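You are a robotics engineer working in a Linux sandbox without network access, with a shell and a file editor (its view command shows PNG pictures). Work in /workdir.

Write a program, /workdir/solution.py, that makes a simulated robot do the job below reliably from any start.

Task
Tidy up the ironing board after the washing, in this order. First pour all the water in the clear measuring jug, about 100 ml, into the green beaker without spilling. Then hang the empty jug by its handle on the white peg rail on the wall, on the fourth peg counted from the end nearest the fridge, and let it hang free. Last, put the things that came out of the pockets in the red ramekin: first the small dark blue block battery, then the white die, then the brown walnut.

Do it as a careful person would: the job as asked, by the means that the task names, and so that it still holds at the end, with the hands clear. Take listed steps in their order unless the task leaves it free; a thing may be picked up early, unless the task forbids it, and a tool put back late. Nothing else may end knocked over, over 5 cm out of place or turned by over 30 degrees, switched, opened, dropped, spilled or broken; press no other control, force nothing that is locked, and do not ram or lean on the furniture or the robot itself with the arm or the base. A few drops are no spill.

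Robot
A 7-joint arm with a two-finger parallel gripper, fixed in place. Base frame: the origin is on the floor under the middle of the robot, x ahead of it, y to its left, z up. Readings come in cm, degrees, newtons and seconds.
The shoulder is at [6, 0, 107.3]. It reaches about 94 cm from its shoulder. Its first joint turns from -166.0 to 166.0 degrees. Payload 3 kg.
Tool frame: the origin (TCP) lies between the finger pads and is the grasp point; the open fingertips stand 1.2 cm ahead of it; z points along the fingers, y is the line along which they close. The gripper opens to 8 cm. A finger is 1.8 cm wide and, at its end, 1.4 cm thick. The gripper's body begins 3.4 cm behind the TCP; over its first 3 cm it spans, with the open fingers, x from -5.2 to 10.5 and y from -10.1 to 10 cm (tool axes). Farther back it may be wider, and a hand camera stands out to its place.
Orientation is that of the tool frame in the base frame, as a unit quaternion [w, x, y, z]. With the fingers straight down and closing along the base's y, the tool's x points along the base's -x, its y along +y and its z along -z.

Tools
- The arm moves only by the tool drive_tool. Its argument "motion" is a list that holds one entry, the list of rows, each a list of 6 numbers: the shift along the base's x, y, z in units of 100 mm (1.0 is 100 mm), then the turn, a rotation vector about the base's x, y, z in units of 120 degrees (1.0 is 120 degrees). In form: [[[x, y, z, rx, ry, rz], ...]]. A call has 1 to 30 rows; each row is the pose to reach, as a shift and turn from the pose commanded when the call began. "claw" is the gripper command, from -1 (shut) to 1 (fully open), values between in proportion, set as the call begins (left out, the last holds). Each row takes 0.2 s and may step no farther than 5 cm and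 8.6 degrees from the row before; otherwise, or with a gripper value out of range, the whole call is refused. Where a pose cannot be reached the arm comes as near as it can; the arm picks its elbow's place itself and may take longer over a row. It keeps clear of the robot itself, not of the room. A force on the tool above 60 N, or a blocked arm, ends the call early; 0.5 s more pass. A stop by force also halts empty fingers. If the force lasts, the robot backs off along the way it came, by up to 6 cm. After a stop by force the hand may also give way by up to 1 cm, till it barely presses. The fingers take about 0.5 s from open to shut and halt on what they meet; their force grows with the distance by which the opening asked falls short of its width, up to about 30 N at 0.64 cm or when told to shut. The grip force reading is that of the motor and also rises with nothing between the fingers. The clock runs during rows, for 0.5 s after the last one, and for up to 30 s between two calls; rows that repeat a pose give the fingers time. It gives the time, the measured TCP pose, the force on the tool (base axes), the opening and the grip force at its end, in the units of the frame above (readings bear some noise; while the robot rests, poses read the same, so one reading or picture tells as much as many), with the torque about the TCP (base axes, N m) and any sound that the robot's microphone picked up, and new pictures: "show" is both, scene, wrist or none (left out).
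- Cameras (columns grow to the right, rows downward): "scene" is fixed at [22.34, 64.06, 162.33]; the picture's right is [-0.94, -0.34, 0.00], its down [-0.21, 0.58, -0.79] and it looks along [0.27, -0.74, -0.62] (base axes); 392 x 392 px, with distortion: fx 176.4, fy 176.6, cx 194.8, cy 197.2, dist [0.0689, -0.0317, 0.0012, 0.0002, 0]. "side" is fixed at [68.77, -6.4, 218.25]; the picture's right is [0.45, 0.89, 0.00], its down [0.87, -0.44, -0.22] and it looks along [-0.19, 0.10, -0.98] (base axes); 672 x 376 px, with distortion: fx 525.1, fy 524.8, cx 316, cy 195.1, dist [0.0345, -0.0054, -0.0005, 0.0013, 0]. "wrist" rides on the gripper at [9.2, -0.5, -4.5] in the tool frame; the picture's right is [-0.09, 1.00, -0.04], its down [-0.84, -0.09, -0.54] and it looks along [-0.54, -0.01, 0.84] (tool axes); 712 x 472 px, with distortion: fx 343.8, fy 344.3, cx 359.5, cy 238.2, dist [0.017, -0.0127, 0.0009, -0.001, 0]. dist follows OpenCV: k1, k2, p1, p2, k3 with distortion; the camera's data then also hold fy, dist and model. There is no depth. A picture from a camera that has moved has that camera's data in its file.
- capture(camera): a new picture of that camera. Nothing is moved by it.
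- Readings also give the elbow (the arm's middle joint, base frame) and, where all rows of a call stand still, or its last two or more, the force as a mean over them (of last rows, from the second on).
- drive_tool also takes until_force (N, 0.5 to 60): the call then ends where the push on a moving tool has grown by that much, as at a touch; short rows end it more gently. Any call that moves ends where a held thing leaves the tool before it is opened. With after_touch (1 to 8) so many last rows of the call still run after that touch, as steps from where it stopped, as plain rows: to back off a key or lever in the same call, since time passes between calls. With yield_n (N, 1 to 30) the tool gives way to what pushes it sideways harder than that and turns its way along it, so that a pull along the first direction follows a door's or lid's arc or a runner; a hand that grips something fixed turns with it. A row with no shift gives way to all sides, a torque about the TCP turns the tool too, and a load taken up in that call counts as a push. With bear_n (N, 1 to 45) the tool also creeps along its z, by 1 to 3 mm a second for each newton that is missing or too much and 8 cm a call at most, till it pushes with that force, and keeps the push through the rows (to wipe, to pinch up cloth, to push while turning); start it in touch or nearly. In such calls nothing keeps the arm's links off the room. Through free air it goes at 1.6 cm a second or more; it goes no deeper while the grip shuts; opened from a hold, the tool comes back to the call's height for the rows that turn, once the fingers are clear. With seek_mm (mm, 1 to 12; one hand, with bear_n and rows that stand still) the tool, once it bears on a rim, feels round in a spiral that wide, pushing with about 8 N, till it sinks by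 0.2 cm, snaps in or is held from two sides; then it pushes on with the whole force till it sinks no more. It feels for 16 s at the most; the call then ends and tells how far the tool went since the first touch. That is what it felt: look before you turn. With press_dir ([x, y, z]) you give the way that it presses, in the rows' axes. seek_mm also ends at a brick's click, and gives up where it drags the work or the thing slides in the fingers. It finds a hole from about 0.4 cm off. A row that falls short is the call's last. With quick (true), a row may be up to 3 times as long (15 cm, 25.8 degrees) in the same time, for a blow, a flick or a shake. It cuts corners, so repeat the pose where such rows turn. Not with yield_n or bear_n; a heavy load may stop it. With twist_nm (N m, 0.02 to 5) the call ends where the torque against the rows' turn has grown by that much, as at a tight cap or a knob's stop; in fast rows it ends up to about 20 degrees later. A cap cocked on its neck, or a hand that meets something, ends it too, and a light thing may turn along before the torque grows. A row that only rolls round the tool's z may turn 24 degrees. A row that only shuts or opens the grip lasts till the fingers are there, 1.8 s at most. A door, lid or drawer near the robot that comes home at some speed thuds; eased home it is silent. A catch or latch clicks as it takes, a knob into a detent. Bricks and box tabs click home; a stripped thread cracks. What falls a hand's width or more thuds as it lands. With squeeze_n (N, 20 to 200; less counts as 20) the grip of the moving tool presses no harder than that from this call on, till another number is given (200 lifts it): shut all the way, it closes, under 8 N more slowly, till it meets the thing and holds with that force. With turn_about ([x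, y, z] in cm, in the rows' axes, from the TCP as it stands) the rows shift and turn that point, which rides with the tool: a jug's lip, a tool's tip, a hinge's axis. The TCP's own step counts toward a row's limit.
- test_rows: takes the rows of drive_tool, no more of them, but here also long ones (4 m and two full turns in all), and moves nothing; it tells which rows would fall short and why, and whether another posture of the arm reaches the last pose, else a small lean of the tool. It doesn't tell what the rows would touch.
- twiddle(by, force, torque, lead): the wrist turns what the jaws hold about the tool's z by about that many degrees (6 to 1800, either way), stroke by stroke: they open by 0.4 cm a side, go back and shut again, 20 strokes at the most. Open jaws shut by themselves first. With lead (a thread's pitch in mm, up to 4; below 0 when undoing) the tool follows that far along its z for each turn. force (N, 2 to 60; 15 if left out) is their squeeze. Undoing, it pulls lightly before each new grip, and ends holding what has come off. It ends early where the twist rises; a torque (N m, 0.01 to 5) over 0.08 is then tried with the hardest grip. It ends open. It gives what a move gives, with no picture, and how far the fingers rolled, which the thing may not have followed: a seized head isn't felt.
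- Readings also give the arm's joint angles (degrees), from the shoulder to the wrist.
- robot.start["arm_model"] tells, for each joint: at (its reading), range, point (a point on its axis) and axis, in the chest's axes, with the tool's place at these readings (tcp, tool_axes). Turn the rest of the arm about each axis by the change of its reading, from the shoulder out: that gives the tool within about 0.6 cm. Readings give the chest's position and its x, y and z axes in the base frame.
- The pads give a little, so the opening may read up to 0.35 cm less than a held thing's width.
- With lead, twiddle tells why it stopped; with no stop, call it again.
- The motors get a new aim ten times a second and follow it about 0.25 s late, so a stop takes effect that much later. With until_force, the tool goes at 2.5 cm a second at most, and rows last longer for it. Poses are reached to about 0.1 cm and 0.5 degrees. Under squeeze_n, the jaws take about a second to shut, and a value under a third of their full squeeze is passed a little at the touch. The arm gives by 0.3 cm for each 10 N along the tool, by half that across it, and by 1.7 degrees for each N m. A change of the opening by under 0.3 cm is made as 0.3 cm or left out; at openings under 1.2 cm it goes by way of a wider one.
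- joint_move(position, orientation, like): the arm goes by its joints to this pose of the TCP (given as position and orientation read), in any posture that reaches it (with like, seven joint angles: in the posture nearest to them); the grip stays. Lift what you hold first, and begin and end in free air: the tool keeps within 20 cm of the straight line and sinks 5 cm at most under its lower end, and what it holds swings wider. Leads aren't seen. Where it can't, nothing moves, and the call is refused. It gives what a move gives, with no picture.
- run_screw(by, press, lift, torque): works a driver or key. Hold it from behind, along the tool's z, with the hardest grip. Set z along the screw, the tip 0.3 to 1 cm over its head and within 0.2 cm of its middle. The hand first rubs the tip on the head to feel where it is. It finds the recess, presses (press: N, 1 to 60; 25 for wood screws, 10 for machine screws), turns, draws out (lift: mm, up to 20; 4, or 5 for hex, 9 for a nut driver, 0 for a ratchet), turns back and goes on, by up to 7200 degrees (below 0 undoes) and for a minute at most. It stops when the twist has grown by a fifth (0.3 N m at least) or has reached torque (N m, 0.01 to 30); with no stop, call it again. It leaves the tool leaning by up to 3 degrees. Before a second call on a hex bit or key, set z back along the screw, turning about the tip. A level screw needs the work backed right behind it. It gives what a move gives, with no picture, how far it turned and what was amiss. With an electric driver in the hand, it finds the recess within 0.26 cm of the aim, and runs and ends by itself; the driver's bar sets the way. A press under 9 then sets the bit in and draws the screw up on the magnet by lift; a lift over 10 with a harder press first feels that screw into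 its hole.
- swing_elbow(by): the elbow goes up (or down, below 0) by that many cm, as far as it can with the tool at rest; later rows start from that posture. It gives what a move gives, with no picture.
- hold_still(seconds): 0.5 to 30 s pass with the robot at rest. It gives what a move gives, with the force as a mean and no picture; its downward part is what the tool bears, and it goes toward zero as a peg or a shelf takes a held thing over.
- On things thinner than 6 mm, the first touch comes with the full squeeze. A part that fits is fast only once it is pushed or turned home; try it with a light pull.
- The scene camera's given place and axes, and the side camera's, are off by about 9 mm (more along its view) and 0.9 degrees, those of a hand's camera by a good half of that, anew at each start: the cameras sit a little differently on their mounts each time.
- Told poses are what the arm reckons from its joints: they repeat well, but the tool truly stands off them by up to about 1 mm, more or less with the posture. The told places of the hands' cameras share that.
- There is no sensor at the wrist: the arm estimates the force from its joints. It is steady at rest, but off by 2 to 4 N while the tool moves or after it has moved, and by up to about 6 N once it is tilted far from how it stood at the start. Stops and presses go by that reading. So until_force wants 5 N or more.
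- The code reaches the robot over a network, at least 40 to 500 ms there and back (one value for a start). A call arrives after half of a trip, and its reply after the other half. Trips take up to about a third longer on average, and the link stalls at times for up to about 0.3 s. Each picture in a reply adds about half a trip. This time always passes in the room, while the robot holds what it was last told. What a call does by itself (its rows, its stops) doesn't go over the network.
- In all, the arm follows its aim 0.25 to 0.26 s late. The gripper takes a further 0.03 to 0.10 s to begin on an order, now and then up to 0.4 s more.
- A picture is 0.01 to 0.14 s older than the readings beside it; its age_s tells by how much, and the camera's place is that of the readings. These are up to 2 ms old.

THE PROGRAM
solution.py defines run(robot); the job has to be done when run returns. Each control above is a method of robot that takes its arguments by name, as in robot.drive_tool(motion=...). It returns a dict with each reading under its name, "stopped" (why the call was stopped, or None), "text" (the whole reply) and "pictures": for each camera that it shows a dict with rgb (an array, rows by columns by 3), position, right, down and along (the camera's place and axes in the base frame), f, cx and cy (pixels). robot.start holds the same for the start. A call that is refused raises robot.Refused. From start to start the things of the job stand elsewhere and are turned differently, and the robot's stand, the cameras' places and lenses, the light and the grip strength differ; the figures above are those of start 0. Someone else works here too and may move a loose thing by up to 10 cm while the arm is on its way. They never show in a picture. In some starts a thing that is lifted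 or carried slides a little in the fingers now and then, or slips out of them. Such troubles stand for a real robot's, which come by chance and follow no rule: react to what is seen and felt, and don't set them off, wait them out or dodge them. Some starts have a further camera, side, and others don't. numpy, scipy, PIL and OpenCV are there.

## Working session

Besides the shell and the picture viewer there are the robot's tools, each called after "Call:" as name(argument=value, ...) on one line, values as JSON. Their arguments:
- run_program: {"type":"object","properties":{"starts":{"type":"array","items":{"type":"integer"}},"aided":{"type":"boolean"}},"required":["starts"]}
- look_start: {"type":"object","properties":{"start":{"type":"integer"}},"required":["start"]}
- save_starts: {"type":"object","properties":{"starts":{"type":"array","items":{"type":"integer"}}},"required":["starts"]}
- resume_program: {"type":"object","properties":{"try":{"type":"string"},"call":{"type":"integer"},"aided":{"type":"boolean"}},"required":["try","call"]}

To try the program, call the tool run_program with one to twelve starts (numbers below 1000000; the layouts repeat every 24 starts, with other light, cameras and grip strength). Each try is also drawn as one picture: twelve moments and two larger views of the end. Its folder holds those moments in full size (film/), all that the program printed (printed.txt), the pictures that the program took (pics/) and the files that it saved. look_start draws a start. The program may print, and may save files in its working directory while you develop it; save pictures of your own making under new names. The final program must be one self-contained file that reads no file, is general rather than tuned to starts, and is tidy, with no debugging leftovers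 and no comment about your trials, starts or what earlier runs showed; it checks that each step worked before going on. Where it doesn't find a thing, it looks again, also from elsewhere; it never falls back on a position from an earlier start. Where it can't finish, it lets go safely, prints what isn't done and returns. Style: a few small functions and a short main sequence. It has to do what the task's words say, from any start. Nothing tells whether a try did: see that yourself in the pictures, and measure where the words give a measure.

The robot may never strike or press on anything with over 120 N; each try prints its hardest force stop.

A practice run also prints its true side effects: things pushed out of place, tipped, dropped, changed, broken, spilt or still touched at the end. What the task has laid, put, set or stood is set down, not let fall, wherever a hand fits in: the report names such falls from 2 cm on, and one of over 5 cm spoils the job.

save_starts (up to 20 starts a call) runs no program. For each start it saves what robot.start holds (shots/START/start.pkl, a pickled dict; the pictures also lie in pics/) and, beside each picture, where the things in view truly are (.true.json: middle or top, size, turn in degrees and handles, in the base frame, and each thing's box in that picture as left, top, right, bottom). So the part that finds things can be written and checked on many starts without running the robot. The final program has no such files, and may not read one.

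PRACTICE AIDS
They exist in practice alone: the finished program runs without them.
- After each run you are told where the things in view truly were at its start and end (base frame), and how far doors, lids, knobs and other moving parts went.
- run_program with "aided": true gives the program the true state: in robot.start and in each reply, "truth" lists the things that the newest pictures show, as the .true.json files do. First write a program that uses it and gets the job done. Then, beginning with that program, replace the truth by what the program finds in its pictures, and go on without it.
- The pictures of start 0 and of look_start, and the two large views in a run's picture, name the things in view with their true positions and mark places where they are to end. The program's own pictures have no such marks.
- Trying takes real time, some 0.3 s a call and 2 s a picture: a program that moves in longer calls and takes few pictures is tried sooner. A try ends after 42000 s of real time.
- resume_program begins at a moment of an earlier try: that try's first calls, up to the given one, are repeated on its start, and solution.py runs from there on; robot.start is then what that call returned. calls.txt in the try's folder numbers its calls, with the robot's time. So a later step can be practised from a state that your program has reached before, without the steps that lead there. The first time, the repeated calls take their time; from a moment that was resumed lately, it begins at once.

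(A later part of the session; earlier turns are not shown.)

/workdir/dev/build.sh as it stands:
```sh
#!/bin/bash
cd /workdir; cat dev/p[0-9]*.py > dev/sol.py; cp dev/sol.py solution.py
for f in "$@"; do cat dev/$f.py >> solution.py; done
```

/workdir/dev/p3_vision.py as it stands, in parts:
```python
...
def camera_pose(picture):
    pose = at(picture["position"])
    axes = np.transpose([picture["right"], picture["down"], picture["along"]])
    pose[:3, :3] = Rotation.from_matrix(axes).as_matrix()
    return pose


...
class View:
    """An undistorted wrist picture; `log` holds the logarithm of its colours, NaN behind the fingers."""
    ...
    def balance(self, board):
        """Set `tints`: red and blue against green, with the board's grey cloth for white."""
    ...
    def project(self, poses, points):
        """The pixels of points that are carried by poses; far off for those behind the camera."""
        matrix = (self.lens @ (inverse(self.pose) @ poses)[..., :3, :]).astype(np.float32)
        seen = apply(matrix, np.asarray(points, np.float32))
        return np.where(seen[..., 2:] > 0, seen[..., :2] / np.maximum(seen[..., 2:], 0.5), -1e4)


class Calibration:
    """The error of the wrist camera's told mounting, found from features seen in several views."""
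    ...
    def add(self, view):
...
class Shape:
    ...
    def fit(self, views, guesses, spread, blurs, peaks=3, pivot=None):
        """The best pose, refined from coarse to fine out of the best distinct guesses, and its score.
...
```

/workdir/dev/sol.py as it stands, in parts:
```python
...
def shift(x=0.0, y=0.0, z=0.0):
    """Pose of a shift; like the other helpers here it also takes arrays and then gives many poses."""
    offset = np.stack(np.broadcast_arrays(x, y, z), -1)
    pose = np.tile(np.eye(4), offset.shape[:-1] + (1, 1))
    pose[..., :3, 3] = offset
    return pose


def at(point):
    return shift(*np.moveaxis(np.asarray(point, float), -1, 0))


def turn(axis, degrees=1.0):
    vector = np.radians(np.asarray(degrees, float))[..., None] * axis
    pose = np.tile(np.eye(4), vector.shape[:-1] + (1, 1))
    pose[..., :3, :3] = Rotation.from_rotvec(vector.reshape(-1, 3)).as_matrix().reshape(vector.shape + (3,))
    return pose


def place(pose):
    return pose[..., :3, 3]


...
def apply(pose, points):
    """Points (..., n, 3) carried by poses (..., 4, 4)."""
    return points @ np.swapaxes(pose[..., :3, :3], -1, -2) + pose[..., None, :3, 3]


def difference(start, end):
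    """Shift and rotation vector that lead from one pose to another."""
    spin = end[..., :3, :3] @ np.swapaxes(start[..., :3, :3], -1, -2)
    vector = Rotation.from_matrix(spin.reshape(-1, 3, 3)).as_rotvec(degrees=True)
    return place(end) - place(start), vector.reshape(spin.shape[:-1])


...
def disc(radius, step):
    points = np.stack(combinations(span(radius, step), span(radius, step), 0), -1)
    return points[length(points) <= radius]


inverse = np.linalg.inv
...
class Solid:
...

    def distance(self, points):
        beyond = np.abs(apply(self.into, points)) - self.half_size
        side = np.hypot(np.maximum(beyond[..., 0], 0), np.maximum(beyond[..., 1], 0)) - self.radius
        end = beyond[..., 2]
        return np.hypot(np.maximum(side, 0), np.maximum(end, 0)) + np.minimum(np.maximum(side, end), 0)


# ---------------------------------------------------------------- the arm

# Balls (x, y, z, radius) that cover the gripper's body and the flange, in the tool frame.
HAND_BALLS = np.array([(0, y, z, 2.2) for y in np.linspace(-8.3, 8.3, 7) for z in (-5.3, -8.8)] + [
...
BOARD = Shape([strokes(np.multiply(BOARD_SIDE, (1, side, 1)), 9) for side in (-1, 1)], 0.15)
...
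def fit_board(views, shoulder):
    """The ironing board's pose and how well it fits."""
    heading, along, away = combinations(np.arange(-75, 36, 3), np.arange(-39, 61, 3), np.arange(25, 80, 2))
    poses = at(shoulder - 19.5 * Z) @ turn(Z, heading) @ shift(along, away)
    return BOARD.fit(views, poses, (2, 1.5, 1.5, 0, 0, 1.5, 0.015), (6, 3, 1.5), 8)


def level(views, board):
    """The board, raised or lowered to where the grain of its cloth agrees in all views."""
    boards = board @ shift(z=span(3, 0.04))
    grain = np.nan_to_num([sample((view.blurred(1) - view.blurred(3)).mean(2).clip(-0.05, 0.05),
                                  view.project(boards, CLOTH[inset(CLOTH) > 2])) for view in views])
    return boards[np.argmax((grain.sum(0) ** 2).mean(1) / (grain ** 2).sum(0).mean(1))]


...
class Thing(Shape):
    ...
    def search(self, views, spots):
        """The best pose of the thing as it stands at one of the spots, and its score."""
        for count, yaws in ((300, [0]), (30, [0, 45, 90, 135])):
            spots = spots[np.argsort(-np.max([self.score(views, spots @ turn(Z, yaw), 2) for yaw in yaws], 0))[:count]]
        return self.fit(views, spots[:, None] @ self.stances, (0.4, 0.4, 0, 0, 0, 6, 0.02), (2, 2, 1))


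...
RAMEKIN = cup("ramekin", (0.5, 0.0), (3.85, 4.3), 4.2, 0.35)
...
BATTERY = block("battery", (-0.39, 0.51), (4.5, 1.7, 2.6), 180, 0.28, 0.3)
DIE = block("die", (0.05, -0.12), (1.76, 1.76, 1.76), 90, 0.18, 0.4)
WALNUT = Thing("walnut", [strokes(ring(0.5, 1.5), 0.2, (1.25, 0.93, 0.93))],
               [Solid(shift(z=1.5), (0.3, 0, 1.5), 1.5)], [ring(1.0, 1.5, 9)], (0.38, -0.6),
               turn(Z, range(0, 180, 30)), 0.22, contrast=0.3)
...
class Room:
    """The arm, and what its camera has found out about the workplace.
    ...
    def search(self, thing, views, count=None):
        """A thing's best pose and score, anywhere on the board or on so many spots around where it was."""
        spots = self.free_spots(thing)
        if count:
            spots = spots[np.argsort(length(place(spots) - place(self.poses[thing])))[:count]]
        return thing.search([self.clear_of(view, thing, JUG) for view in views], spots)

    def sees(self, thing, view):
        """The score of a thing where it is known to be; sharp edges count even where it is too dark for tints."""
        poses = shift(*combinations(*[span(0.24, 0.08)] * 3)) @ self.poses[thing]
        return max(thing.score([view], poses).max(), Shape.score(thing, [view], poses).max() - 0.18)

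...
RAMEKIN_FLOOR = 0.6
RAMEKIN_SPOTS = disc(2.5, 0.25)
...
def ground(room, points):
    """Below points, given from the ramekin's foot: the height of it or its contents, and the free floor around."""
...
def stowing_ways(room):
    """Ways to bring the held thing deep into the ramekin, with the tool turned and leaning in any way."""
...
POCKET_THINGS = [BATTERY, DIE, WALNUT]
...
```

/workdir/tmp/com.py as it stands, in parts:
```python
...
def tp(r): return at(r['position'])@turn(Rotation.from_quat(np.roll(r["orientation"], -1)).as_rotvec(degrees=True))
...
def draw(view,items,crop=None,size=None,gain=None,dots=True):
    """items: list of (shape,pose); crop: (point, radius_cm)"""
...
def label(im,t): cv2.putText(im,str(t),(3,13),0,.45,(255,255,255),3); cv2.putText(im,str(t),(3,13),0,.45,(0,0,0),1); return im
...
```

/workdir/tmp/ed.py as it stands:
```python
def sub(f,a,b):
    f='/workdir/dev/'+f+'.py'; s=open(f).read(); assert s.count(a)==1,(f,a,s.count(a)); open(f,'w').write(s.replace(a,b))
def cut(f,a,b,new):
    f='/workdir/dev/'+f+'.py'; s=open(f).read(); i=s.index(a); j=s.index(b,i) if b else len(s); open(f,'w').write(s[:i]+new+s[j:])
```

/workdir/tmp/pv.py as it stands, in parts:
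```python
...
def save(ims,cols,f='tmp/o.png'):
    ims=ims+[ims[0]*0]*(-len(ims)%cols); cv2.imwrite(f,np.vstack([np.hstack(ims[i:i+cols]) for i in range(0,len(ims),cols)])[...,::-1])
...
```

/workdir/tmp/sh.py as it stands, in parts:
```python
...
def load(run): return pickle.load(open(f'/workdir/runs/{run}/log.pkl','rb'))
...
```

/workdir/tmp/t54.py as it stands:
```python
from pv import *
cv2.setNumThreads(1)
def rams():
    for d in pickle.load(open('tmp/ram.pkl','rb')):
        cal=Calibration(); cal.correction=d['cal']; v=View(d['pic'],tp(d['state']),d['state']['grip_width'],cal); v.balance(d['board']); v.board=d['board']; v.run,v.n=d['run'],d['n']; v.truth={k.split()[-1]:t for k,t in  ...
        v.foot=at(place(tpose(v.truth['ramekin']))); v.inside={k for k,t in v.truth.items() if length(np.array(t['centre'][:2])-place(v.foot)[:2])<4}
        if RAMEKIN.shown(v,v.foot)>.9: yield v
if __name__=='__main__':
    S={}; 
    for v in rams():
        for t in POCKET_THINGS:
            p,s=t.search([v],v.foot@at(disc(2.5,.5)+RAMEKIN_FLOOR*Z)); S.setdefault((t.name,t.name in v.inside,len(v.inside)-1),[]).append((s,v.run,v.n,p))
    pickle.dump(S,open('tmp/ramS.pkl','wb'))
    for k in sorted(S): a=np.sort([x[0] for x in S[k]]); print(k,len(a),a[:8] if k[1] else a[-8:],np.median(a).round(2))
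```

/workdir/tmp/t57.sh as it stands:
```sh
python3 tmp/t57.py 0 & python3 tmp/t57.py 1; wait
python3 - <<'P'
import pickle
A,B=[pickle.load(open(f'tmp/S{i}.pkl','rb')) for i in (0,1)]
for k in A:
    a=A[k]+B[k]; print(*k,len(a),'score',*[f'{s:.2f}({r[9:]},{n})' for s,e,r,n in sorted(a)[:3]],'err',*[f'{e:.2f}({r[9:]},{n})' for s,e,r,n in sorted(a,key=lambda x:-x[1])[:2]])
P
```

Call:
run_program(starts=[200,201,202,203,204,205])

```text
start 200: the program ran to its end; ended at 466 s after 250 calls; force stops 0; side effects: none; picture: runs/033_start200/film.png
truly, at the start (base frame, cm): measuring jug middle [49.2, 42.6, 95.8], turned -3.0 degrees; picnic beaker middle [31.4, 37.9, 93.3], turned -107.0 degrees; nine volt battery middle [69.0, 54.1, 89.9], turned -168.0 degrees; ramekin middle [65.6, 36.0, 90.7], turned -95.0 degrees; die middle [50.2, 58.0, 89.5], turned -67.0 degrees; walnut middle [60.6, 47.6, 90.1], turned 132.0 degrees
truly, at the end (base frame, cm): measuring jug middle [37.1, 62.8, 135.9], turned 18.0 degrees; picnic beaker middle [31.4, 37.9, 93.3], turned -107.0 degrees; nine volt battery middle [65.7, 34.6, 90.5], turned 168.0 degrees; ramekin middle [65.6, 35.9, 90.7], turned -95.0 degrees; die middle [64.4, 37.7, 90.1], turned 29.0 degrees; walnut middle [67.2, 36.8, 91.0], turned 127.0 degrees; ironing board middle [55.6, 44.8, 44.5], turned 2.0 degrees; dosing ball middle [76.4, 51.4, 91.3], turned -88.0 degrees
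Trouble: the fingers missed the battery.
All done.

start 201: the program ran to its end; ended at 481 s after 220 calls; force stops 0; side effects: none; picture: runs/033_start201/film.png
truly, at the start (base frame, cm): measuring jug middle [39.0, 48.6, 96.1], turned 180.0 degrees; picnic beaker middle [17.0, 37.4, 93.6], turned -99.0 degrees; nine volt battery middle [58.7, 54.0, 90.2], turned -91.0 degrees; ramekin middle [68.2, 59.2, 91.0], turned 46.0 degrees; die middle [78.8, 40.1, 89.7], turned -60.0 degrees; walnut middle [66.3, 39.7, 90.4], turned -174.0 degrees
truly, at the end (base frame, cm): measuring jug middle [40.1, 62.2, 136.3], turned 15.0 degrees; picnic beaker middle [17.0, 37.4, 93.6], turned -99.0 degrees; nine volt battery middle [70.8, 59.1, 90.8], turned -90.0 degrees; ramekin middle [69.6, 59.1, 91.0], turned 49.0 degrees; die middle [68.7, 61.1, 90.3], turned -53.0 degrees; walnut middle [68.4, 57.9, 91.0], turned 158.0 degrees; dosing ball middle [81.7, 49.2, 91.6], turned -91.0 degrees; ironing board middle [60.6, 43.4, 44.8], turned -1.0 degrees
All done.

start 202: the program ran to its end; ended at 420 s after 218 calls; force stops 0; side effects: none; picture: runs/033_start202/film.png
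truly, at the start (base frame, cm): measuring jug middle [51.5, 34.7, 94.3], turned 33.0 degrees; picnic beaker middle [19.2, 58.0, 91.9], turned -114.0 degrees; nine volt battery middle [47.7, 14.8, 88.4], turned 53.0 degrees; ramekin middle [65.0, 25.8, 89.2], turned 75.0 degrees; die middle [61.2, 50.0, 88.0], turned -129.0 degrees; walnut middle [79.9, 26.9, 88.6], turned 77.0 degrees
truly, at the end (base frame, cm): measuring jug middle [77.3, 32.9, 134.5], turned -35.0 degrees; picnic beaker middle [19.2, 58.0, 91.9], turned -114.0 degrees; nine volt battery middle [65.8, 27.0, 89.0], turned -13.0 degrees; ramekin middle [65.5, 25.7, 89.2], turned 75.0 degrees; die middle [67.1, 24.4, 88.6], turned -112.0 degrees; walnut middle [64.3, 24.6, 89.2], turned -171.0 degrees; dosing ball middle [72.7, 18.8, 89.8], turned -141.0 degrees; ironing board middle [54.8, 31.3, 43.0], turned -51.0 degrees
truly, parts that move: right code dial turns from 0 (shut) to 250 (open) degrees: 0 at the start, 0 to 0 on the way, 0 at the end
All done.

start 203: the program ran to its end; ended at 426 s after 221 calls; force stops 0; side effects: none; picture: runs/033_start203/film.png
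truly, at the start (base frame, cm): measuring jug middle [28.7, 39.0, 95.3], turned 6.0 degrees; picnic beaker middle [5.5, 42.9, 92.8], turned 124.0 degrees; nine volt battery middle [66.3, 35.8, 89.3], turned 103.0 degrees; ramekin middle [43.5, 41.2, 90.2], turned -96.0 degrees; die middle [44.3, 51.0, 88.9], turned 81.0 degrees; walnut middle [59.0, 28.6, 89.5], turned -9.0 degrees
truly, at the end (base frame, cm): measuring jug middle [39.9, 62.2, 135.4], turned 20.0 degrees; picnic beaker middle [5.6, 42.9, 92.8], turned 123.0 degrees; nine volt battery middle [43.0, 40.2, 89.9], turned 159.0 degrees; ramekin middle [43.4, 41.1, 90.2], turned -96.0 degrees; die middle [42.1, 42.6, 89.5], turned 77.0 degrees; walnut middle [43.8, 39.6, 92.6], turned 26.0 degrees; ironing board middle [42.8, 44.0, 44.0], turned 1.0 degrees; dosing ball middle [63.7, 50.3, 90.8], turned -89.0 degrees
All done.

start 204: the program ran to its end; ended at 464 s after 225 calls; force stops 0; side effects: none; picture: runs/033_start204/film.png
truly, at the start (base frame, cm): measuring jug middle [56.8, 49.2, 95.0], turned -34.0 degrees; picnic beaker middle [35.5, 26.1, 92.6], turned -170.0 degrees; nine volt battery middle [75.7, 25.8, 89.1], turned 27.0 degrees; ramekin middle [77.6, 40.5, 89.9], turned -109.0 degrees; die middle [74.5, 53.0, 88.7], turned 93.0 degrees; walnut middle [83.2, 21.7, 89.3], turned -65.0 degrees
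truly, at the end (base frame, cm): measuring jug middle [44.2, 60.0, 135.1], turned 21.0 degrees; picnic beaker middle [35.5, 26.1, 92.6], turned -170.0 degrees; nine volt battery middle [78.1, 41.8, 89.7], turned -23.0 degrees; ramekin middle [77.7, 40.4, 89.9], turned -108.0 degrees; die middle [79.1, 39.1, 89.3], turned 103.0 degrees; walnut middle [76.4, 39.4, 90.1], turned 26.0 degrees; dosing ball middle [88.0, 42.5, 90.5], turned -96.0 degrees; ironing board middle [66.4, 38.7, 43.7], turned -6.0 degrees
All done.

start 205: the program ran to its end; ended at 494 s after 227 calls; force stops 0; side effects: none; picture: runs/033_start205/film.png
truly, at the start (base frame, cm): measuring jug middle [24.0, 47.6, 95.9], turned -112.0 degrees; picnic beaker middle [12.9, 70.5, 93.4], turned 143.0 degrees; nine volt battery middle [55.6, 41.0, 90.0], turned 80.0 degrees; ramekin middle [45.4, 27.3, 90.8], turned 31.0 degrees; die middle [50.6, 33.3, 89.5], turned -22.0 degrees; walnut middle [55.7, 27.8, 90.2], turned -128.0 degrees
truly, at the end (base frame, cm): measuring jug middle [59.8, 54.2, 136.1], turned 118.0 degrees; picnic beaker middle [12.9, 70.5, 93.4], turned 143.0 degrees; nine volt battery middle [44.0, 27.8, 90.6], turned 57.0 degrees; ramekin middle [45.0, 27.2, 90.8], turned 30.0 degrees; die middle [44.3, 25.0, 90.1], turned -26.0 degrees; walnut middle [46.5, 26.9, 90.8], turned -139.0 degrees; dosing ball middle [61.6, 35.0, 91.4], turned -135.0 degrees; ironing board middle [42.4, 45.5, 44.6], turned -45.0 degrees
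All done.
```

```bash
cd /workdir; cat > tmp/pp.py <<'E'
"""pp.py run i i ... : plain pictures of an unaided run (index among wrist pictures)"""
from pv import *
ims=[]
for a in sys.argv[1:]:
    if 'start' in a: F=sorted(glob.glob(f'runs/{a}/pics/*wrist.png')); r=a; continue
    im=cv2.imread(F[int(a)])[...,::-1].astype(float); im=(im*125/np.median(im)).clip(0,255).astype(np.uint8)
    ims.append(label(cv2.resize(im,(450,300),interpolation=cv2.INTER_AREA),f'{r[9:]} {a}'))
save(ims,3)
E
python3 tmp/pp.py 033_start203 -9 -6 -5 -4 -3 -1; tail -32 runs/033_start203/calls.txt | tr '\n' ';'; ls runs/033_start203/pics | tail -3; cat $(ls runs/033_start203/pics/*wrist.json | tail -1)
```

```text
189 375.4 s capture;190 377.5 s joint_move;191 377.6 s capture;192 380.4 s joint_move;193 380.5 s capture;194 382.4 s joint_move;195 382.5 s capture;196 384.6 s joint_move;197 385.9 s joint_move;198 387.5 s drive_tool;199 387.6 s capture;200 391.4 s drive_tool;201 393.2 s drive_tool;202 394.9 s drive_tool;203 395.0 s capture;204 407.4 s drive_tool;205 408.4 s drive_tool;206 408.4 s capture;207 410.4 s drive_tool;208 410.4 s capture;209 411.9 s drive_tool;210 414.3 s drive_tool;211 415.9 s drive_tool;212 417.3 s drive_tool;213 419.1 s drive_tool;214 420.9 s joint_move;215 421.0 s capture;216 422.6 s joint_move;217 424.1 s joint_move;218 424.1 s capture;219 426.2 s joint_move;220 426.3 s capture;255_wrist.png
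257_wrist.json
257_wrist.png
{"position": [43.53, 41.14, 115.06], "right": [0.6747, 0.738, 0.0028], "down": [0.738, -0.6747, -0.0015], "along": [0.0009, 0.003, -1.0], "f": 347.6, "cx": 354.0, "cy": 242.8, "fy": 348.0, "dist": [0.0744, -0.0173, -0.0018, -0.0001, 0], "model": "radial", "age_s": 0.026}
```

View /workdir/tmp/o.png

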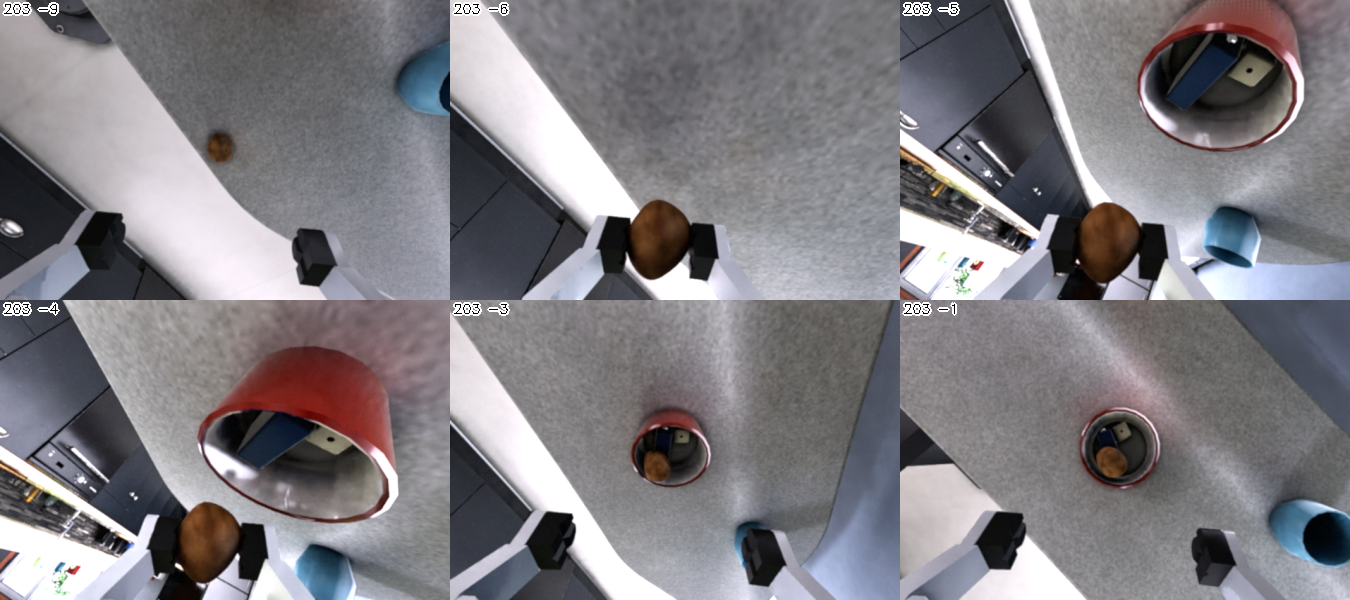

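```bash
cd /workdir && dev/build.sh wrap
```

```text
(no output)
```

Call:
run_program(starts=[203,200], aided=true)

```text
start 203: the program ran to its end; ended at 427 s after 214 calls; force stops 0; side effects: none; picture: runs/034_start203/film.png
truly, at the start (base frame, cm): measuring jug middle [28.7, 39.0, 95.3], turned 6.0 degrees; picnic beaker middle [5.5, 42.9, 92.8], turned 124.0 degrees; nine volt battery middle [66.3, 35.8, 89.3], turned 103.0 degrees; ramekin middle [43.5, 41.2, 90.2], turned -96.0 degrees; die middle [44.3, 51.0, 88.9], turned 81.0 degrees; walnut middle [59.0, 28.6, 89.5], turned -9.0 degrees
truly, at the end (base frame, cm): measuring jug middle [39.9, 62.3, 135.4], turned 18.0 degrees; picnic beaker middle [5.5, 42.9, 92.8], turned 124.0 degrees; nine volt battery middle [43.4, 39.7, 89.9], turned 160.0 degrees; ramekin middle [43.7, 41.0, 90.2], turned -97.0 degrees; die middle [45.8, 40.9, 89.5], turned -110.0 degrees; walnut middle [43.7, 42.3, 90.1], turned -83.0 degrees; dosing ball middle [63.7, 50.3, 90.8], turned -89.0 degrees; ironing board middle [42.8, 44.0, 44.0], turned 1.0 degrees
All done.

start 200: the program ran to its end; ended at 411 s after 214 calls; force stops 0; side effects: none; picture: runs/034_start200/film.png
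truly, at the start (base frame, cm): measuring jug middle [49.2, 42.6, 95.8], turned -3.0 degrees; picnic beaker middle [31.4, 37.9, 93.3], turned -107.0 degrees; nine volt battery middle [69.0, 54.1, 89.9], turned -168.0 degrees; ramekin middle [65.6, 36.0, 90.7], turned -95.0 degrees; die middle [50.2, 58.0, 89.5], turned -67.0 degrees; walnut middle [60.6, 47.6, 90.1], turned 132.0 degrees
truly, at the end (base frame, cm): measuring jug middle [37.1, 62.5, 136.0], turned 13.0 degrees; picnic beaker middle [31.4, 37.9, 93.3], turned -107.0 degrees; nine volt battery middle [65.2, 34.7, 90.5], turned 158.0 degrees; ramekin middle [65.7, 35.8, 90.7], turned -96.0 degrees; die middle [67.6, 36.0, 90.1], turned -137.0 degrees; walnut middle [64.7, 37.6, 90.9], turned -180.0 degrees; dosing ball middle [76.4, 51.4, 91.3], turned -88.0 degrees; ironing board middle [55.6, 44.8, 44.5], turned 2.0 degrees
All done.
```

```bash
cd /workdir && tail -24 runs/034_start203/log.txt | cut -c1-170; grep -B6 -A7 "missed" runs/034_start200/log.txt | cut -c1-150
```

```text
 373.7 v55 x1 battery [43.64 39.53 88.53] 162 s 0.45 c 0.99 err [ 0.04 -0.07 -0.07]
 373.7 v55 x1 die [45.99 41.26 88.53] 60 s 0.56 c 0.96 err [ 0.09 -0.04 -0.09]
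 380.1 v57 x2 walnut [59.11 28.54 87.93] 150 s 0.40 c 0.88 err [ 0.11 -0.06 -0.07]
 383.4 travel the walnut 2.3 [  21.   16.    8.  113.   -3.   51. -120.] off 0.0
 384.9 v58 x1 walnut [59.2  28.51 87.93] 152 s 0.36 c 0.88 err [ 0.2  -0.09 -0.07]
 384.9 v58 still walnut True shown 1.00 sees 0.34
 384.9    #193 stow/take/pick_up drive_tool {'until_force': 10} F [0.0, -0.3, 0.1] M [0.27, 0.15, 0.12] w 5.19 
 388.8    #194 stow/take/pick_up drive_tool {'claw': -1.0} F [-0.3, -0.8, 0.8] M [0.23, 0.07, 0.12] w 2.79 
 392.0 v59 grip stow/take/pick_up [0. 0. 0.] [-0. -0.  0.] err [ 0.13 -0.    0.05]
 392.0 way the ramekin -3.1
 406.9 v60 grip stow/approach [0. 0. 0.] [-0. -0.  0.] err [-0.16 -0.    0.27]
 406.9 v60 x1 ramekin [44.04 40.87 87.93] 8 s 0.40 c 0.44 err [ 0.04  0.07 -0.17]
 406.9 v60 still ramekin True shown 1.00 sees 0.37
 408.8 v61 grip stow/approach [0. 0. 0.] [-0. -0.  0.] err [-0.14  0.02  0.26]
 408.8 v61 x1 ramekin [43.94 40.94 87.93] 7 s 0.27 c 0.33 err [-0.06  0.14 -0.17]
 408.8 v61 still ramekin True shown 0.92 sees 0.25
 410.5    #203 stow/lower drive_tool {'until_force': 7} F [-0.8, -0.3, 0.4] M [0.29, 0.06, 0.16] w 2.72 
 412.7 RELEASE walnut 2.5
 426.8 v64 x3 ramekin [43.85 40.95 87.93] 3 s 0.39 c 0.42 err [ 0.15 -0.05 -0.17]
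 426.8 v64 x1 battery [43.52 39.68 88.53] 159 s 0.54 c 0.99 err [ 0.12 -0.02 -0.07]
 426.8 v64 x1 die [45.93 40.98 88.53] -16 s 0.59 c 0.97 err [ 0.13  0.08 -0.09]
 426.8 v64 x1 walnut [44.15 42.47 88.53] 52 s 0.53 c 0.70 err [ 0.45  0.17 -0.07]
 426.8 PRINT All done.
 426.8 cpu 108 MB 423
```

```bash
cd /workdir && cat > tmp/t59.py <<'E'
from pv import *
def uviews(run,ref):
    l=load(ref)[-1]; mount=inverse(tp(l['state']))@camera_pose(l['pic']); cal=Calibration(); cal.correction=l['cal']; F=sorted(glob.glob(f'runs/{run}/pics/*wrist.png'))
    def get(i,op=8):
        p=json.load(open(F[i][:-3]+'json')); p['rgb']=cv2.imread(F[i])[...,::-1]; v=View(p,camera_pose(p)@inverse(mount),op,cal); v.balance(l['board']); v.board=l['board']; return v
    return get,len(F)
if __name__=='__main__':
    get,n=uviews('033_start203','034_start203'); ims=[]
    for i in (-19,-10,-1):
        v=get(i); foot=shift(43.45,41.15,v.board[2,3]); it=[]
        for t in POCKET_THINGS:
            p,s=t.search([v],foot@at(disc(2.5,.5)+RAMEKIN_FLOOR*Z)); print(i,t.name,place(p@t.middle),round(s,2)); it+=[(t,p)]*int(s>.25)
        ims.append(draw(v,it,crop=(place(foot),7),size=300))
    for i in (-5,-4): v=get(i,3); print(place(v.tool),v.tool[:3,2],v.tool[:3,1])
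    save(ims,3)
E
python3 tmp/t59.py
```

```text
-19 battery [42.99 40.04 89.83] 0.45
-19 die [40.98 42.99 89.41] 0.21
-19 walnut [41.86 43.06 90.03] 0.06
-10 battery [43.16 40.15 89.83] 0.47
-10 die [42.2  42.66 89.41] 0.56
-10 walnut [42.13 42.84 90.03] 0.11
-1 battery [42.19 41.91 90.78] 0.31
-1 die [42.14 42.7  89.41] 0.55
-1 walnut [44.   39.38 90.03] 0.63
[ 44.25  39.56 101.62] [ 0.36 -0.37 -0.86] [ 0.07  0.93 -0.37]
[44.31 39.57 96.47] [ 0.36 -0.37 -0.86] [ 0.07  0.93 -0.37]
```

View /workdir/tmp/o.png

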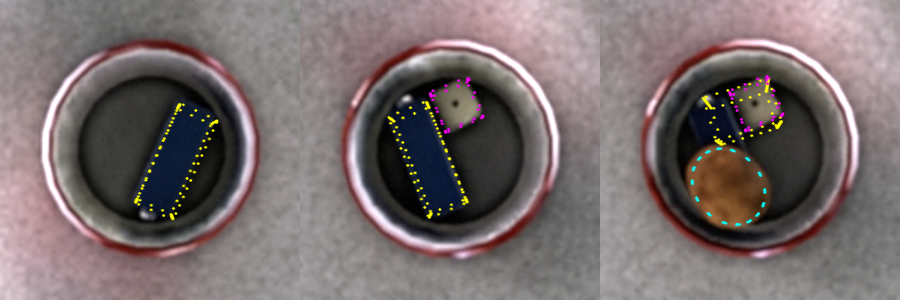

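```bash
cd /workdir && cat > tmp/t60.py <<'E'
from t59 import *
get,n=uviews('033_start203','034_start203'); v=get(-10); foot=shift(43.55,41.15,v.board[2,3])
room=Room.__new__(Room); room.board=v.board; room.contents={t:inverse(foot)@t.search([v],foot@at(disc(2.5,.5)+RAMEKIN_FLOOR*Z))[0] for t in (BATTERY,DIE)}
room.poses={RAMEKIN:foot,WALNUT:shift(59.1,28.55,v.board[2,3])@turn(Z,150)}; room.held=WALNUT; tool=shift(z=-2.5)@get(-6,3).tool; room.grasp=inverse(room.poses[WALNUT])@tool; print(room.grasp)
for room.held_width in (2.8,3.0):
    ways,(p,),c,_=stowing_ways(room); o=np.argsort(c)
    for i in [*o[:3],*o[50:1200:150]]: print(round(c[i],1),place(p[i]@WALNUT.middle)-place(foot),(p[i]@room.grasp)[:3,2])
    print()
print(ground(room,RAMEKIN_SPOTS)[1].max())
E
python3 tmp/t60.py
```

```text
[[ 1.    0.06  0.   -0.01]
 [ 0.06 -1.   -0.   -0.01]
 [ 0.    0.   -1.    2.2 ]
 [ 0.    0.    0.    1.  ]]
-3.7 [1.25 1.25 4.17] [ 0.36 -0.   -0.93]
-3.3 [1.25 1.25 4.22] [ 0.36  0.   -0.93]
-3.3 [1.25 1.25 4.49] [ 0.13  0.13 -0.98]
-2.6 [1.25 1.25 4.51] [ 0.13  0.13 -0.98]
-1.9 [1.25 1.   4.71] [ 0.31  0.18 -0.93]
-1.4 [1.25 1.25 4.84] [ 0.52 -0.   -0.86]
-0.9 [1.5  1.   5.07] [-0.   -0.52 -0.86]
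-0.5 [1.25 1.   5.4 ] [-0.19  0.   -0.98]
0.0 [1.5  1.   5.37] [ 0.    0.36 -0.93]
0.6 [1.25 1.   5.49] [ 0.36  0.36 -0.86]
1.3 [1.25 1.   5.5 ] [ 0.36  0.36 -0.86]

-3.2 [1.25 1.   4.53] [ 0.13  0.13 -0.98]
-3.2 [1.25 1.   4.53] [ 0.13  0.13 -0.98]
-3.1 [1.25 1.25 4.53] [-0.13  0.13 -0.98]
-2.5 [1.25 1.   4.72] [ 0.31  0.18 -0.93]
-1.8 [1.5 1.  4.9] [ 0.13  0.13 -0.98]
-1.3 [1.5  1.   4.95] [ 0.18 -0.31 -0.93]
-0.9 [1.5  1.   5.19] [-0.18 -0.31 -0.93]
-0.4 [1.25 1.   5.47] [ 0.   -0.19 -0.98]
0.1 [1.75 0.75 5.03] [ 0.31 -0.18 -0.93]
0.7 [1.5  1.   5.38] [-0.   -0.36 -0.93]
1.5 [1.5  1.25 5.48] [ 0.    0.52 -0.86]

1.7555823832779427
```

```bash
cd /workdir && cat > tmp/t61.py <<'E'
from t59 import *
get,n=uviews('033_start203','034_start203'); v=get(-10); rnd=np.random.default_rng(0); out=[]
for k in range(40):
    foot=at(np.array([43.5,41.15,v.board[2,3]])+rnd.normal(0,.1,3))
    p,s=BATTERY.search([v],foot@at(disc(2.5,.5)+RAMEKIN_FLOOR*Z)); q,r=DIE.search([v],foot@at(disc(2.5,.5)+RAMEKIN_FLOOR*Z)); out.append([*place(p@BATTERY.middle),s,*place(q@DIE.middle),r])
out=np.array(out); print(out[np.argsort(out[:,3])][[0,1,2,3,20,-1]])
E
python3 tmp/t61.py; python3 tmp/pp.py 033_start203 -12 -11 -10 -8 -7 -6
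```

```text
[[42.78 40.34 89.79  0.44 42.2  42.67 89.37  0.56]
 [42.31 41.09 90.92  0.45 42.21 42.65 89.55  0.56]
 [42.29 41.09 90.67  0.45 42.2  42.67 89.3   0.56]
 [42.26 41.04 90.82  0.46 42.2  42.66 89.45  0.56]
 [43.17 40.15 90.    0.46 42.21 42.65 89.58  0.56]
 [43.06 40.21 90.75  0.47 42.2  42.66 89.38  0.56]]
```

```bash
cd /workdir; cat > tmp/t62.py <<'E'
from t59 import *
get,n=uviews('033_start200','034_start200'); print(n); rnd=np.random.default_rng(0); ims=[]
for i in range(36,48):
    v=get(i); print(i,place(v.pose),v.project(np.eye(4),np.array([[69,54.1,89.9]]))[0].round())
vs=[get(37),get(38)]; room=Room.__new__(Room); room.fixtures={}; room.held=None; out=[]
for k in range(12):
    room.board=at(rnd.normal(0,1,3)*(.4,.4,.08))@vs[0].board; room.poses={BATTERY:shift(69,54.1,88.6)}
    p,s=room.search(BATTERY,vs,450); out.append([*place(p@BATTERY.middle),s])
print(np.array(out))
for i in range(37,44): ims.append(draw(get(i),[],crop=((69,54.1,89.9),6),size=200))
save(ims,7)
E
python3 tmp/t62.py
```

```text
75
36 [ 53.17  42.6  110.92] [133. 120.]
37 [ 65.64  22.03 110.99] [311. 340.]
38 [ 65.44  35.81 115.3 ] [137. 240.]
39 [ 59.17  57.11 112.23] [337. 228.]
40 [ 70.66  43.59 112.14] [337. 228.]
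41 [ 72.29  55.02 104.35] [343. 261.]
42 [ 59.09  57.08 112.29] [336. 227.]
43 [ 70.61  43.58 112.07] [336. 228.]
44 [ 75.23  55.49 103.3 ] [339. 260.]
45 [ 59.19  57.09 112.26] [336. 228.]
46 [ 70.59  43.6  112.13] [338. 229.]
47 [ 75.14  55.55 103.36] [339. 261.]
[[68.92 53.9  89.94  0.49]
 [68.92 53.92 89.92  0.49]
 [68.93 53.99 89.83  0.5 ]
 [68.93 53.95 89.89  0.5 ]
 [68.94 54.03 89.79  0.5 ]
 [68.93 53.97 89.86  0.5 ]
 [68.93 53.95 89.88  0.5 ]
 [68.92 53.93 89.92  0.49]
 [68.94 53.99 89.83  0.5 ]
 [68.92 53.93 89.91  0.49]
 [68.92 53.96 89.88  0.5 ]
 [68.96 53.91 89.92  0.49]]
```

View /workdir/tmp/o.png

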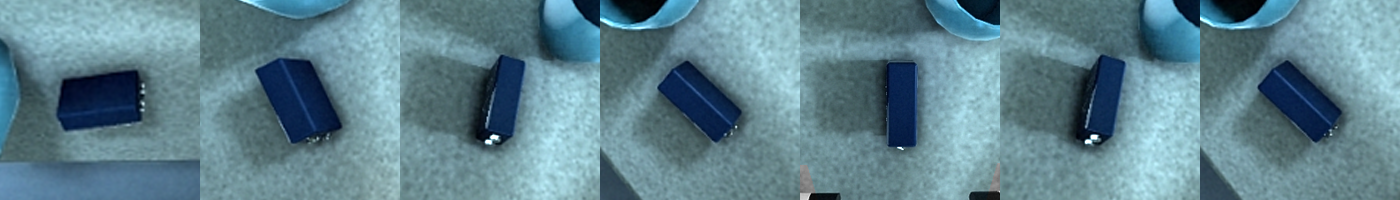

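```bash
cd /workdir && cat > tmp/t62.py <<'E'
from t59 import *
get,n=uviews('033_start200','034_start200'); rnd=np.random.default_rng(0); ims=[]
vs=[get(42),get(43)]; room=Room.__new__(Room); room.fixtures={}; room.held=None; out=[]; P=[]
for k in range(12):
    room.board=at(rnd.normal(0,1,3)*(.4,.4,.08))@vs[0].board; room.poses={BATTERY:shift(69,54.1,88.6)}
    p,s=room.search(BATTERY,vs,450); out.append([*place(p@BATTERY.middle),s]); P.append(p)
out=np.array(out); print(out)
for k in (out[:,2].argmin(),out[:,2].argmax()): ims+=[draw(v,[(BATTERY,P[k])],crop=((69,54.1,89.9),5),size=300) for v in vs]
save(ims,4)
E
python3 tmp/t62.py
```

```text
[[68.94 54.17 89.94  0.46]
 [68.94 54.17 89.92  0.46]
 [68.95 54.18 89.83  0.46]
 [68.95 54.17 89.89  0.46]
 [68.96 54.19 89.79  0.45]
 [68.95 54.17 89.86  0.46]
 [68.95 54.17 89.88  0.46]
 [68.94 54.16 89.92  0.46]
 [68.96 54.18 89.83  0.46]
 [68.94 54.17 89.91  0.46]
 [68.95 54.17 89.88  0.46]
 [68.95 54.17 89.92  0.46]]
```

View /workdir/tmp/o.png

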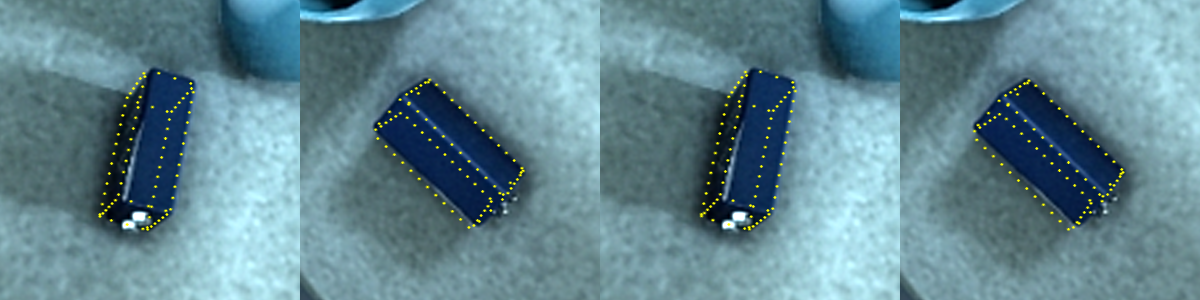

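```bash
cd /workdir && sed -i 's/get(42),get(43)/get(39),get(40)/; s/range(12)/range(30)/; s/out=np.array(out); print(out)/out=np.array(out); print(out[np.argsort(out[:,2])][[0,1,2,15,-3,-2,-1]]); print(place(get(41).tool@shift(z=7)),place(get(44).tool@shift(z=7)))/' tmp/t62.py; python3 tmp/t62.py; sed -n 122,150p runs/033_start200/calls.txt | awk '{printf "%s ",$4}'; echo
cat > tmp/e.py <<'E'
from ed import *
cut('p1_geometry',"    def distance(self, points):",None,'''    def distance(self, points):
        """How far points lie outside; below zero within."""
        def corner(a, b):
            return np.hypot(np.maximum(a, 0), np.maximum(b, 0)) + np.minimum(np.maximum(a, b), 0)

        beyond = np.abs(apply(self.into, points)) - self.half_size
        return corner(corner(beyond[..., 0], beyond[..., 1]) - self.radius, beyond[..., 2])


''')
E
(cd tmp && python3 e.py); dev/build.sh wrap; python3 tmp/t62.py; python3 tmp/t61.py; python3 tmp/t54.py | grep -v walnut
```

```text
[[68.97 54.15 89.79  0.45]
 [68.96 54.18 89.8   0.46]
 [68.96 54.18 89.83  0.46]
 [68.95 54.17 89.92  0.47]
 [68.93 54.16 90.03  0.46]
 [68.93 54.16 90.03  0.46]
 [68.93 54.16 90.04  0.46]]
[68.87 54.06 90.39] [69.01 53.89 90.41]
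joint_move joint_move capture joint_move drive_tool capture joint_move joint_move capture joint_move joint_move capture joint_move drive_tool capture joint_move joint_move capture joint_move joint_move capture joint_move drive_tool capture drive_tool drive_tool drive_tool hold_still drive_tool 
[[68.99 54.09 89.79  0.53]
 [68.95 54.17 89.8   0.51]
 [68.95 54.17 89.83  0.52]
 [68.94 54.16 89.92  0.53]
 [68.93 54.15 90.03  0.52]
 [68.93 54.15 90.03  0.52]
 [68.93 54.15 90.04  0.52]]
[68.87 54.06 90.39] [69.01 53.89 90.41]
[[43.03 40.19 89.89  0.52 42.2  42.63 89.47  0.58]
 [43.05 40.18 89.8   0.52 42.2  42.64 89.38  0.58]
 [43.05 40.18 89.93  0.52 42.21 42.63 89.51  0.58]
 [43.03 40.18 89.79  0.52 42.2  42.64 89.37  0.58]
 [42.97 40.27 90.85  0.53 42.2  42.63 89.48  0.58]
 [42.95 40.29 90.95  0.53 42.21 42.63 89.58  0.58]]
('battery', False, 0) 51 [0.04 0.04 0.04 0.04 0.05 0.05 0.05 0.05] 0.04
('battery', False, 1) 1 [0.04] 0.04
('battery', True, 1) 47 [0.43 0.45 0.45 0.46 0.47 0.47 0.48 0.48] 0.52
('battery', True, 2) 47 [0.43 0.44 0.44 0.47 0.47 0.47 0.47 0.47] 0.54
('battery', True, 3) 43 [0.35 0.4  0.47 0.47 0.5  0.5  0.51 0.51] 0.55
('battery', True, 4) 1 [0.55] 0.55
('die', False, 0) 51 [0.24 0.25 0.25 0.27 0.29 0.29 0.3  0.38] 0.18
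('die', False, 1) 48 [0.31 0.32 0.33 0.33 0.34 0.34 0.35 0.36] 0.23
('die', False, 2) 2 [0.23 0.31] 0.27
('die', True, 2) 45 [0.5  0.52 0.56 0.58 0.59 0.59 0.59 0.6 ] 0.63
('die', True, 3) 43 [0.34 0.5  0.52 0.55 0.55 0.55 0.55 0.56] 0.62
('die', True, 4) 1 [0.5] 0.5
```

```bash
cd /workdir && cat > tmp/t63.py <<'E'
import sys,importlib.util,glob,json,pickle; sys.path.insert(0,'/workdir/runs/033_start200'); from solution import *
np.set_printoptions(precision=2,suppress=True)
l=pickle.load(open('runs/034_start200/log.pkl','rb'))[-1]; r=l['state']
mount=inverse(at(r['position'])@turn(Rotation.from_quat(np.roll(r["orientation"], -1)).as_rotvec(degrees=True)))@camera_pose(l['pic']); cal=Calibration(); F=sorted(glob.glob('runs/033_start200/pics/*wrist.png'))
def get(i,op=8):
    p=json.load(open(F[i][:-3]+'json')); p['rgb']=cv2.imread(F[i])[...,::-1]; return View(p,camera_pose(p)@inverse(mount),op,cal)
print(F[:2]); V=[get(i) for i in range(1,17)]
for v in V[:3]: cal.add(v)
b,s=fit_board(V[:3],np.array([6,0,107.3]))
for v in V[3:7]: cal.add(v)
b=level(V[3:7],BOARD.fit(V[:7],b,(1,1,1,0,0,1,.01),(3,3,1.5))[0]); print(place(b),place(l['board']),*difference(np.eye(4),cal.correction))
for v in V[7:]: cal.add(v)
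print(*difference(np.eye(4),cal.correction),*difference(np.eye(4),l['cal']),place(level(V[3:7],b)))
room=Room.__new__(Room); room.fixtures={}; room.held=None; room.board=b; room.poses={BATTERY:shift(69,54.1,88.6)}
for k in (39,42,45,48):
    vs=[get(k),get(k+1),get(k+2,4.8)]; [v.balance(b) for v in vs]
    p,s=room.search(BATTERY,vs[:2],450); room.poses[BATTERY]=p; q,r=room.search(BATTERY,vs[2:],450); print(k,place(p@BATTERY.middle),s,room.sees(BATTERY,vs[2]),place(q@BATTERY.middle),r,place(vs[2].tool@shift(z=7)))
E
python3 tmp/t63.py
```

```text
['runs/033_start200/pics/000_wrist.png', 'runs/033_start200/pics/003_wrist.png']
[43.74 44.66 88.6 ] [43.84 44.35 88.59] [0.34 0.16 0.4 ] [-0.28 -0.05  0.5 ]
[0.33 0.17 0.35] [-0.27 -0.04  0.51] [0.33 0.17 0.36] [-0.28 -0.05  0.5 ] [43.74 44.66 88.64]
39 [68.95 54.16 89.9 ] 0.46796396800449913 0.4876329898834228 [68.69 53.93 89.9 ] 0.49529252733503065 [68.87 54.06 90.39]
42 [68.94 54.16 89.9 ] 0.4616920948028564 0.49882643563406803 [68.38 53.89 89.9 ] 0.4813065869467598 [69.01 53.89 90.41]
45 [68.92 54.15 89.9 ] 0.466926097869873 0.4765468665531703 [68.81 53.95 89.9 ] 0.5020202228001185 [69.03 53.89 90.43]
48 [68.94 54.   89.9 ] 0.46499095644269667 0.4928527559552873 [68.83 53.78 89.9 ] 0.5148568153381347 [68.87 54.04 91.13]
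```

```bash
cd /workdir && sed -i "s/room.poses={BATTERY:shift(69,54.1,88.6)}/room.poses={BATTERY:shift(69,54.1,88.6),DOSING_BALL:shift(76.4,51.4,88.6),WALNUT:shift(60.6,47.6,88.6)}/" tmp/t63.py tmp/t62.py; python3 tmp/t63.py | tail -4; sed -i 's/get(39),get(40)/get(42),get(43)/' tmp/t62.py; python3 tmp/t62.py
```

```text
39 [68.95 54.16 89.9 ] 0.46796396800449913 0.4876329898834228 [68.95 53.99 89.9 ] 0.5163662093026297 [68.87 54.06 90.39]
42 [68.94 54.16 89.9 ] 0.4616920948028564 0.49882643563406803 [68.38 53.89 89.9 ] 0.4813065869467598 [69.01 53.89 90.41]
45 [68.92 54.15 89.9 ] 0.466926097869873 0.4765468665531703 [68.81 53.95 89.9 ] 0.5020202228001185 [69.03 53.89 90.43]
48 [68.94 54.   89.9 ] 0.46499095644269667 0.4928527559552873 [68.83 53.78 89.9 ] 0.5148568153381347 [68.87 54.04 91.13]
[[68.96 54.18 89.79  0.51]
 [68.96 54.18 89.8   0.51]
 [68.96 54.17 89.83  0.52]
 [68.95 54.17 89.92  0.52]
 [68.94 54.16 90.03  0.51]
 [68.94 54.16 90.03  0.51]
 [68.94 54.16 90.04  0.51]]
[68.87 54.06 90.39] [69.01 53.89 90.41]
```

```bash
cd /workdir && cat >> tmp/t63.py <<'E'
vs=[get(42),get(43)]; [v.balance(b) for v in vs]
for dz in (0,.2,.4):
  print(dz)
  for dy in np.arange(0,1,.125):
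    row=[]
    for dx in np.arange(0,1,.25):
        room.board=b@shift(dx,dy,dz); p,s=room.search(BATTERY,vs,450); row.append(f'{place(p@BATTERY.middle)[2]-room.board[2,3]:.2f}/{s:.2f}')
    print(*row)
E
python3 tmp/t63.py | tail -27 | paste - - - | cut -c1-200
```

```text
0	1.30/0.46 1.30/0.46 1.30/0.46 1.30/0.46	1.30/0.46 1.30/0.46 1.30/0.46 1.30/0.46
1.30/0.46 1.30/0.46 1.30/0.46 1.30/0.46	1.30/0.46 1.30/0.46 1.30/0.46 1.30/0.46	1.30/0.46 1.30/0.46 1.30/0.46 1.30/0.46
1.30/0.46 1.30/0.46 1.30/0.46 1.30/0.46	1.30/0.46 1.30/0.46 1.30/0.46 1.30/0.46	0.85/0.42 1.30/0.46 1.30/0.46 1.30/0.46
0.2	1.30/0.42 1.30/0.42 1.30/0.43 1.30/0.43	1.30/0.44 1.30/0.42 1.30/0.41 1.30/0.44
1.30/0.43 1.30/0.44 1.30/0.43 1.30/0.42	1.30/0.42 1.30/0.44 1.30/0.43 1.30/0.43	1.30/0.41 1.30/0.43 1.30/0.41 1.30/0.43
0.85/0.39 1.30/0.44 1.30/0.43 1.30/0.42	0.85/0.39 1.30/0.43 1.30/0.43 1.30/0.44	0.85/0.39 1.30/0.44 1.30/0.43 1.30/0.44
0.4	1.30/0.42 1.30/0.42 1.30/0.42 1.30/0.42	1.30/0.42 1.30/0.42 1.30/0.42 1.30/0.42
1.30/0.42 1.30/0.42 1.30/0.42 1.30/0.42	1.30/0.42 1.30/0.42 1.30/0.42 1.30/0.42	1.30/0.42 1.30/0.42 1.30/0.42 1.30/0.42
0.85/0.39 1.30/0.42 1.30/0.42 1.30/0.42	0.85/0.39 1.30/0.42 1.30/0.42 1.30/0.42	0.85/0.39 1.30/0.42 1.30/0.42 1.30/0.42
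```

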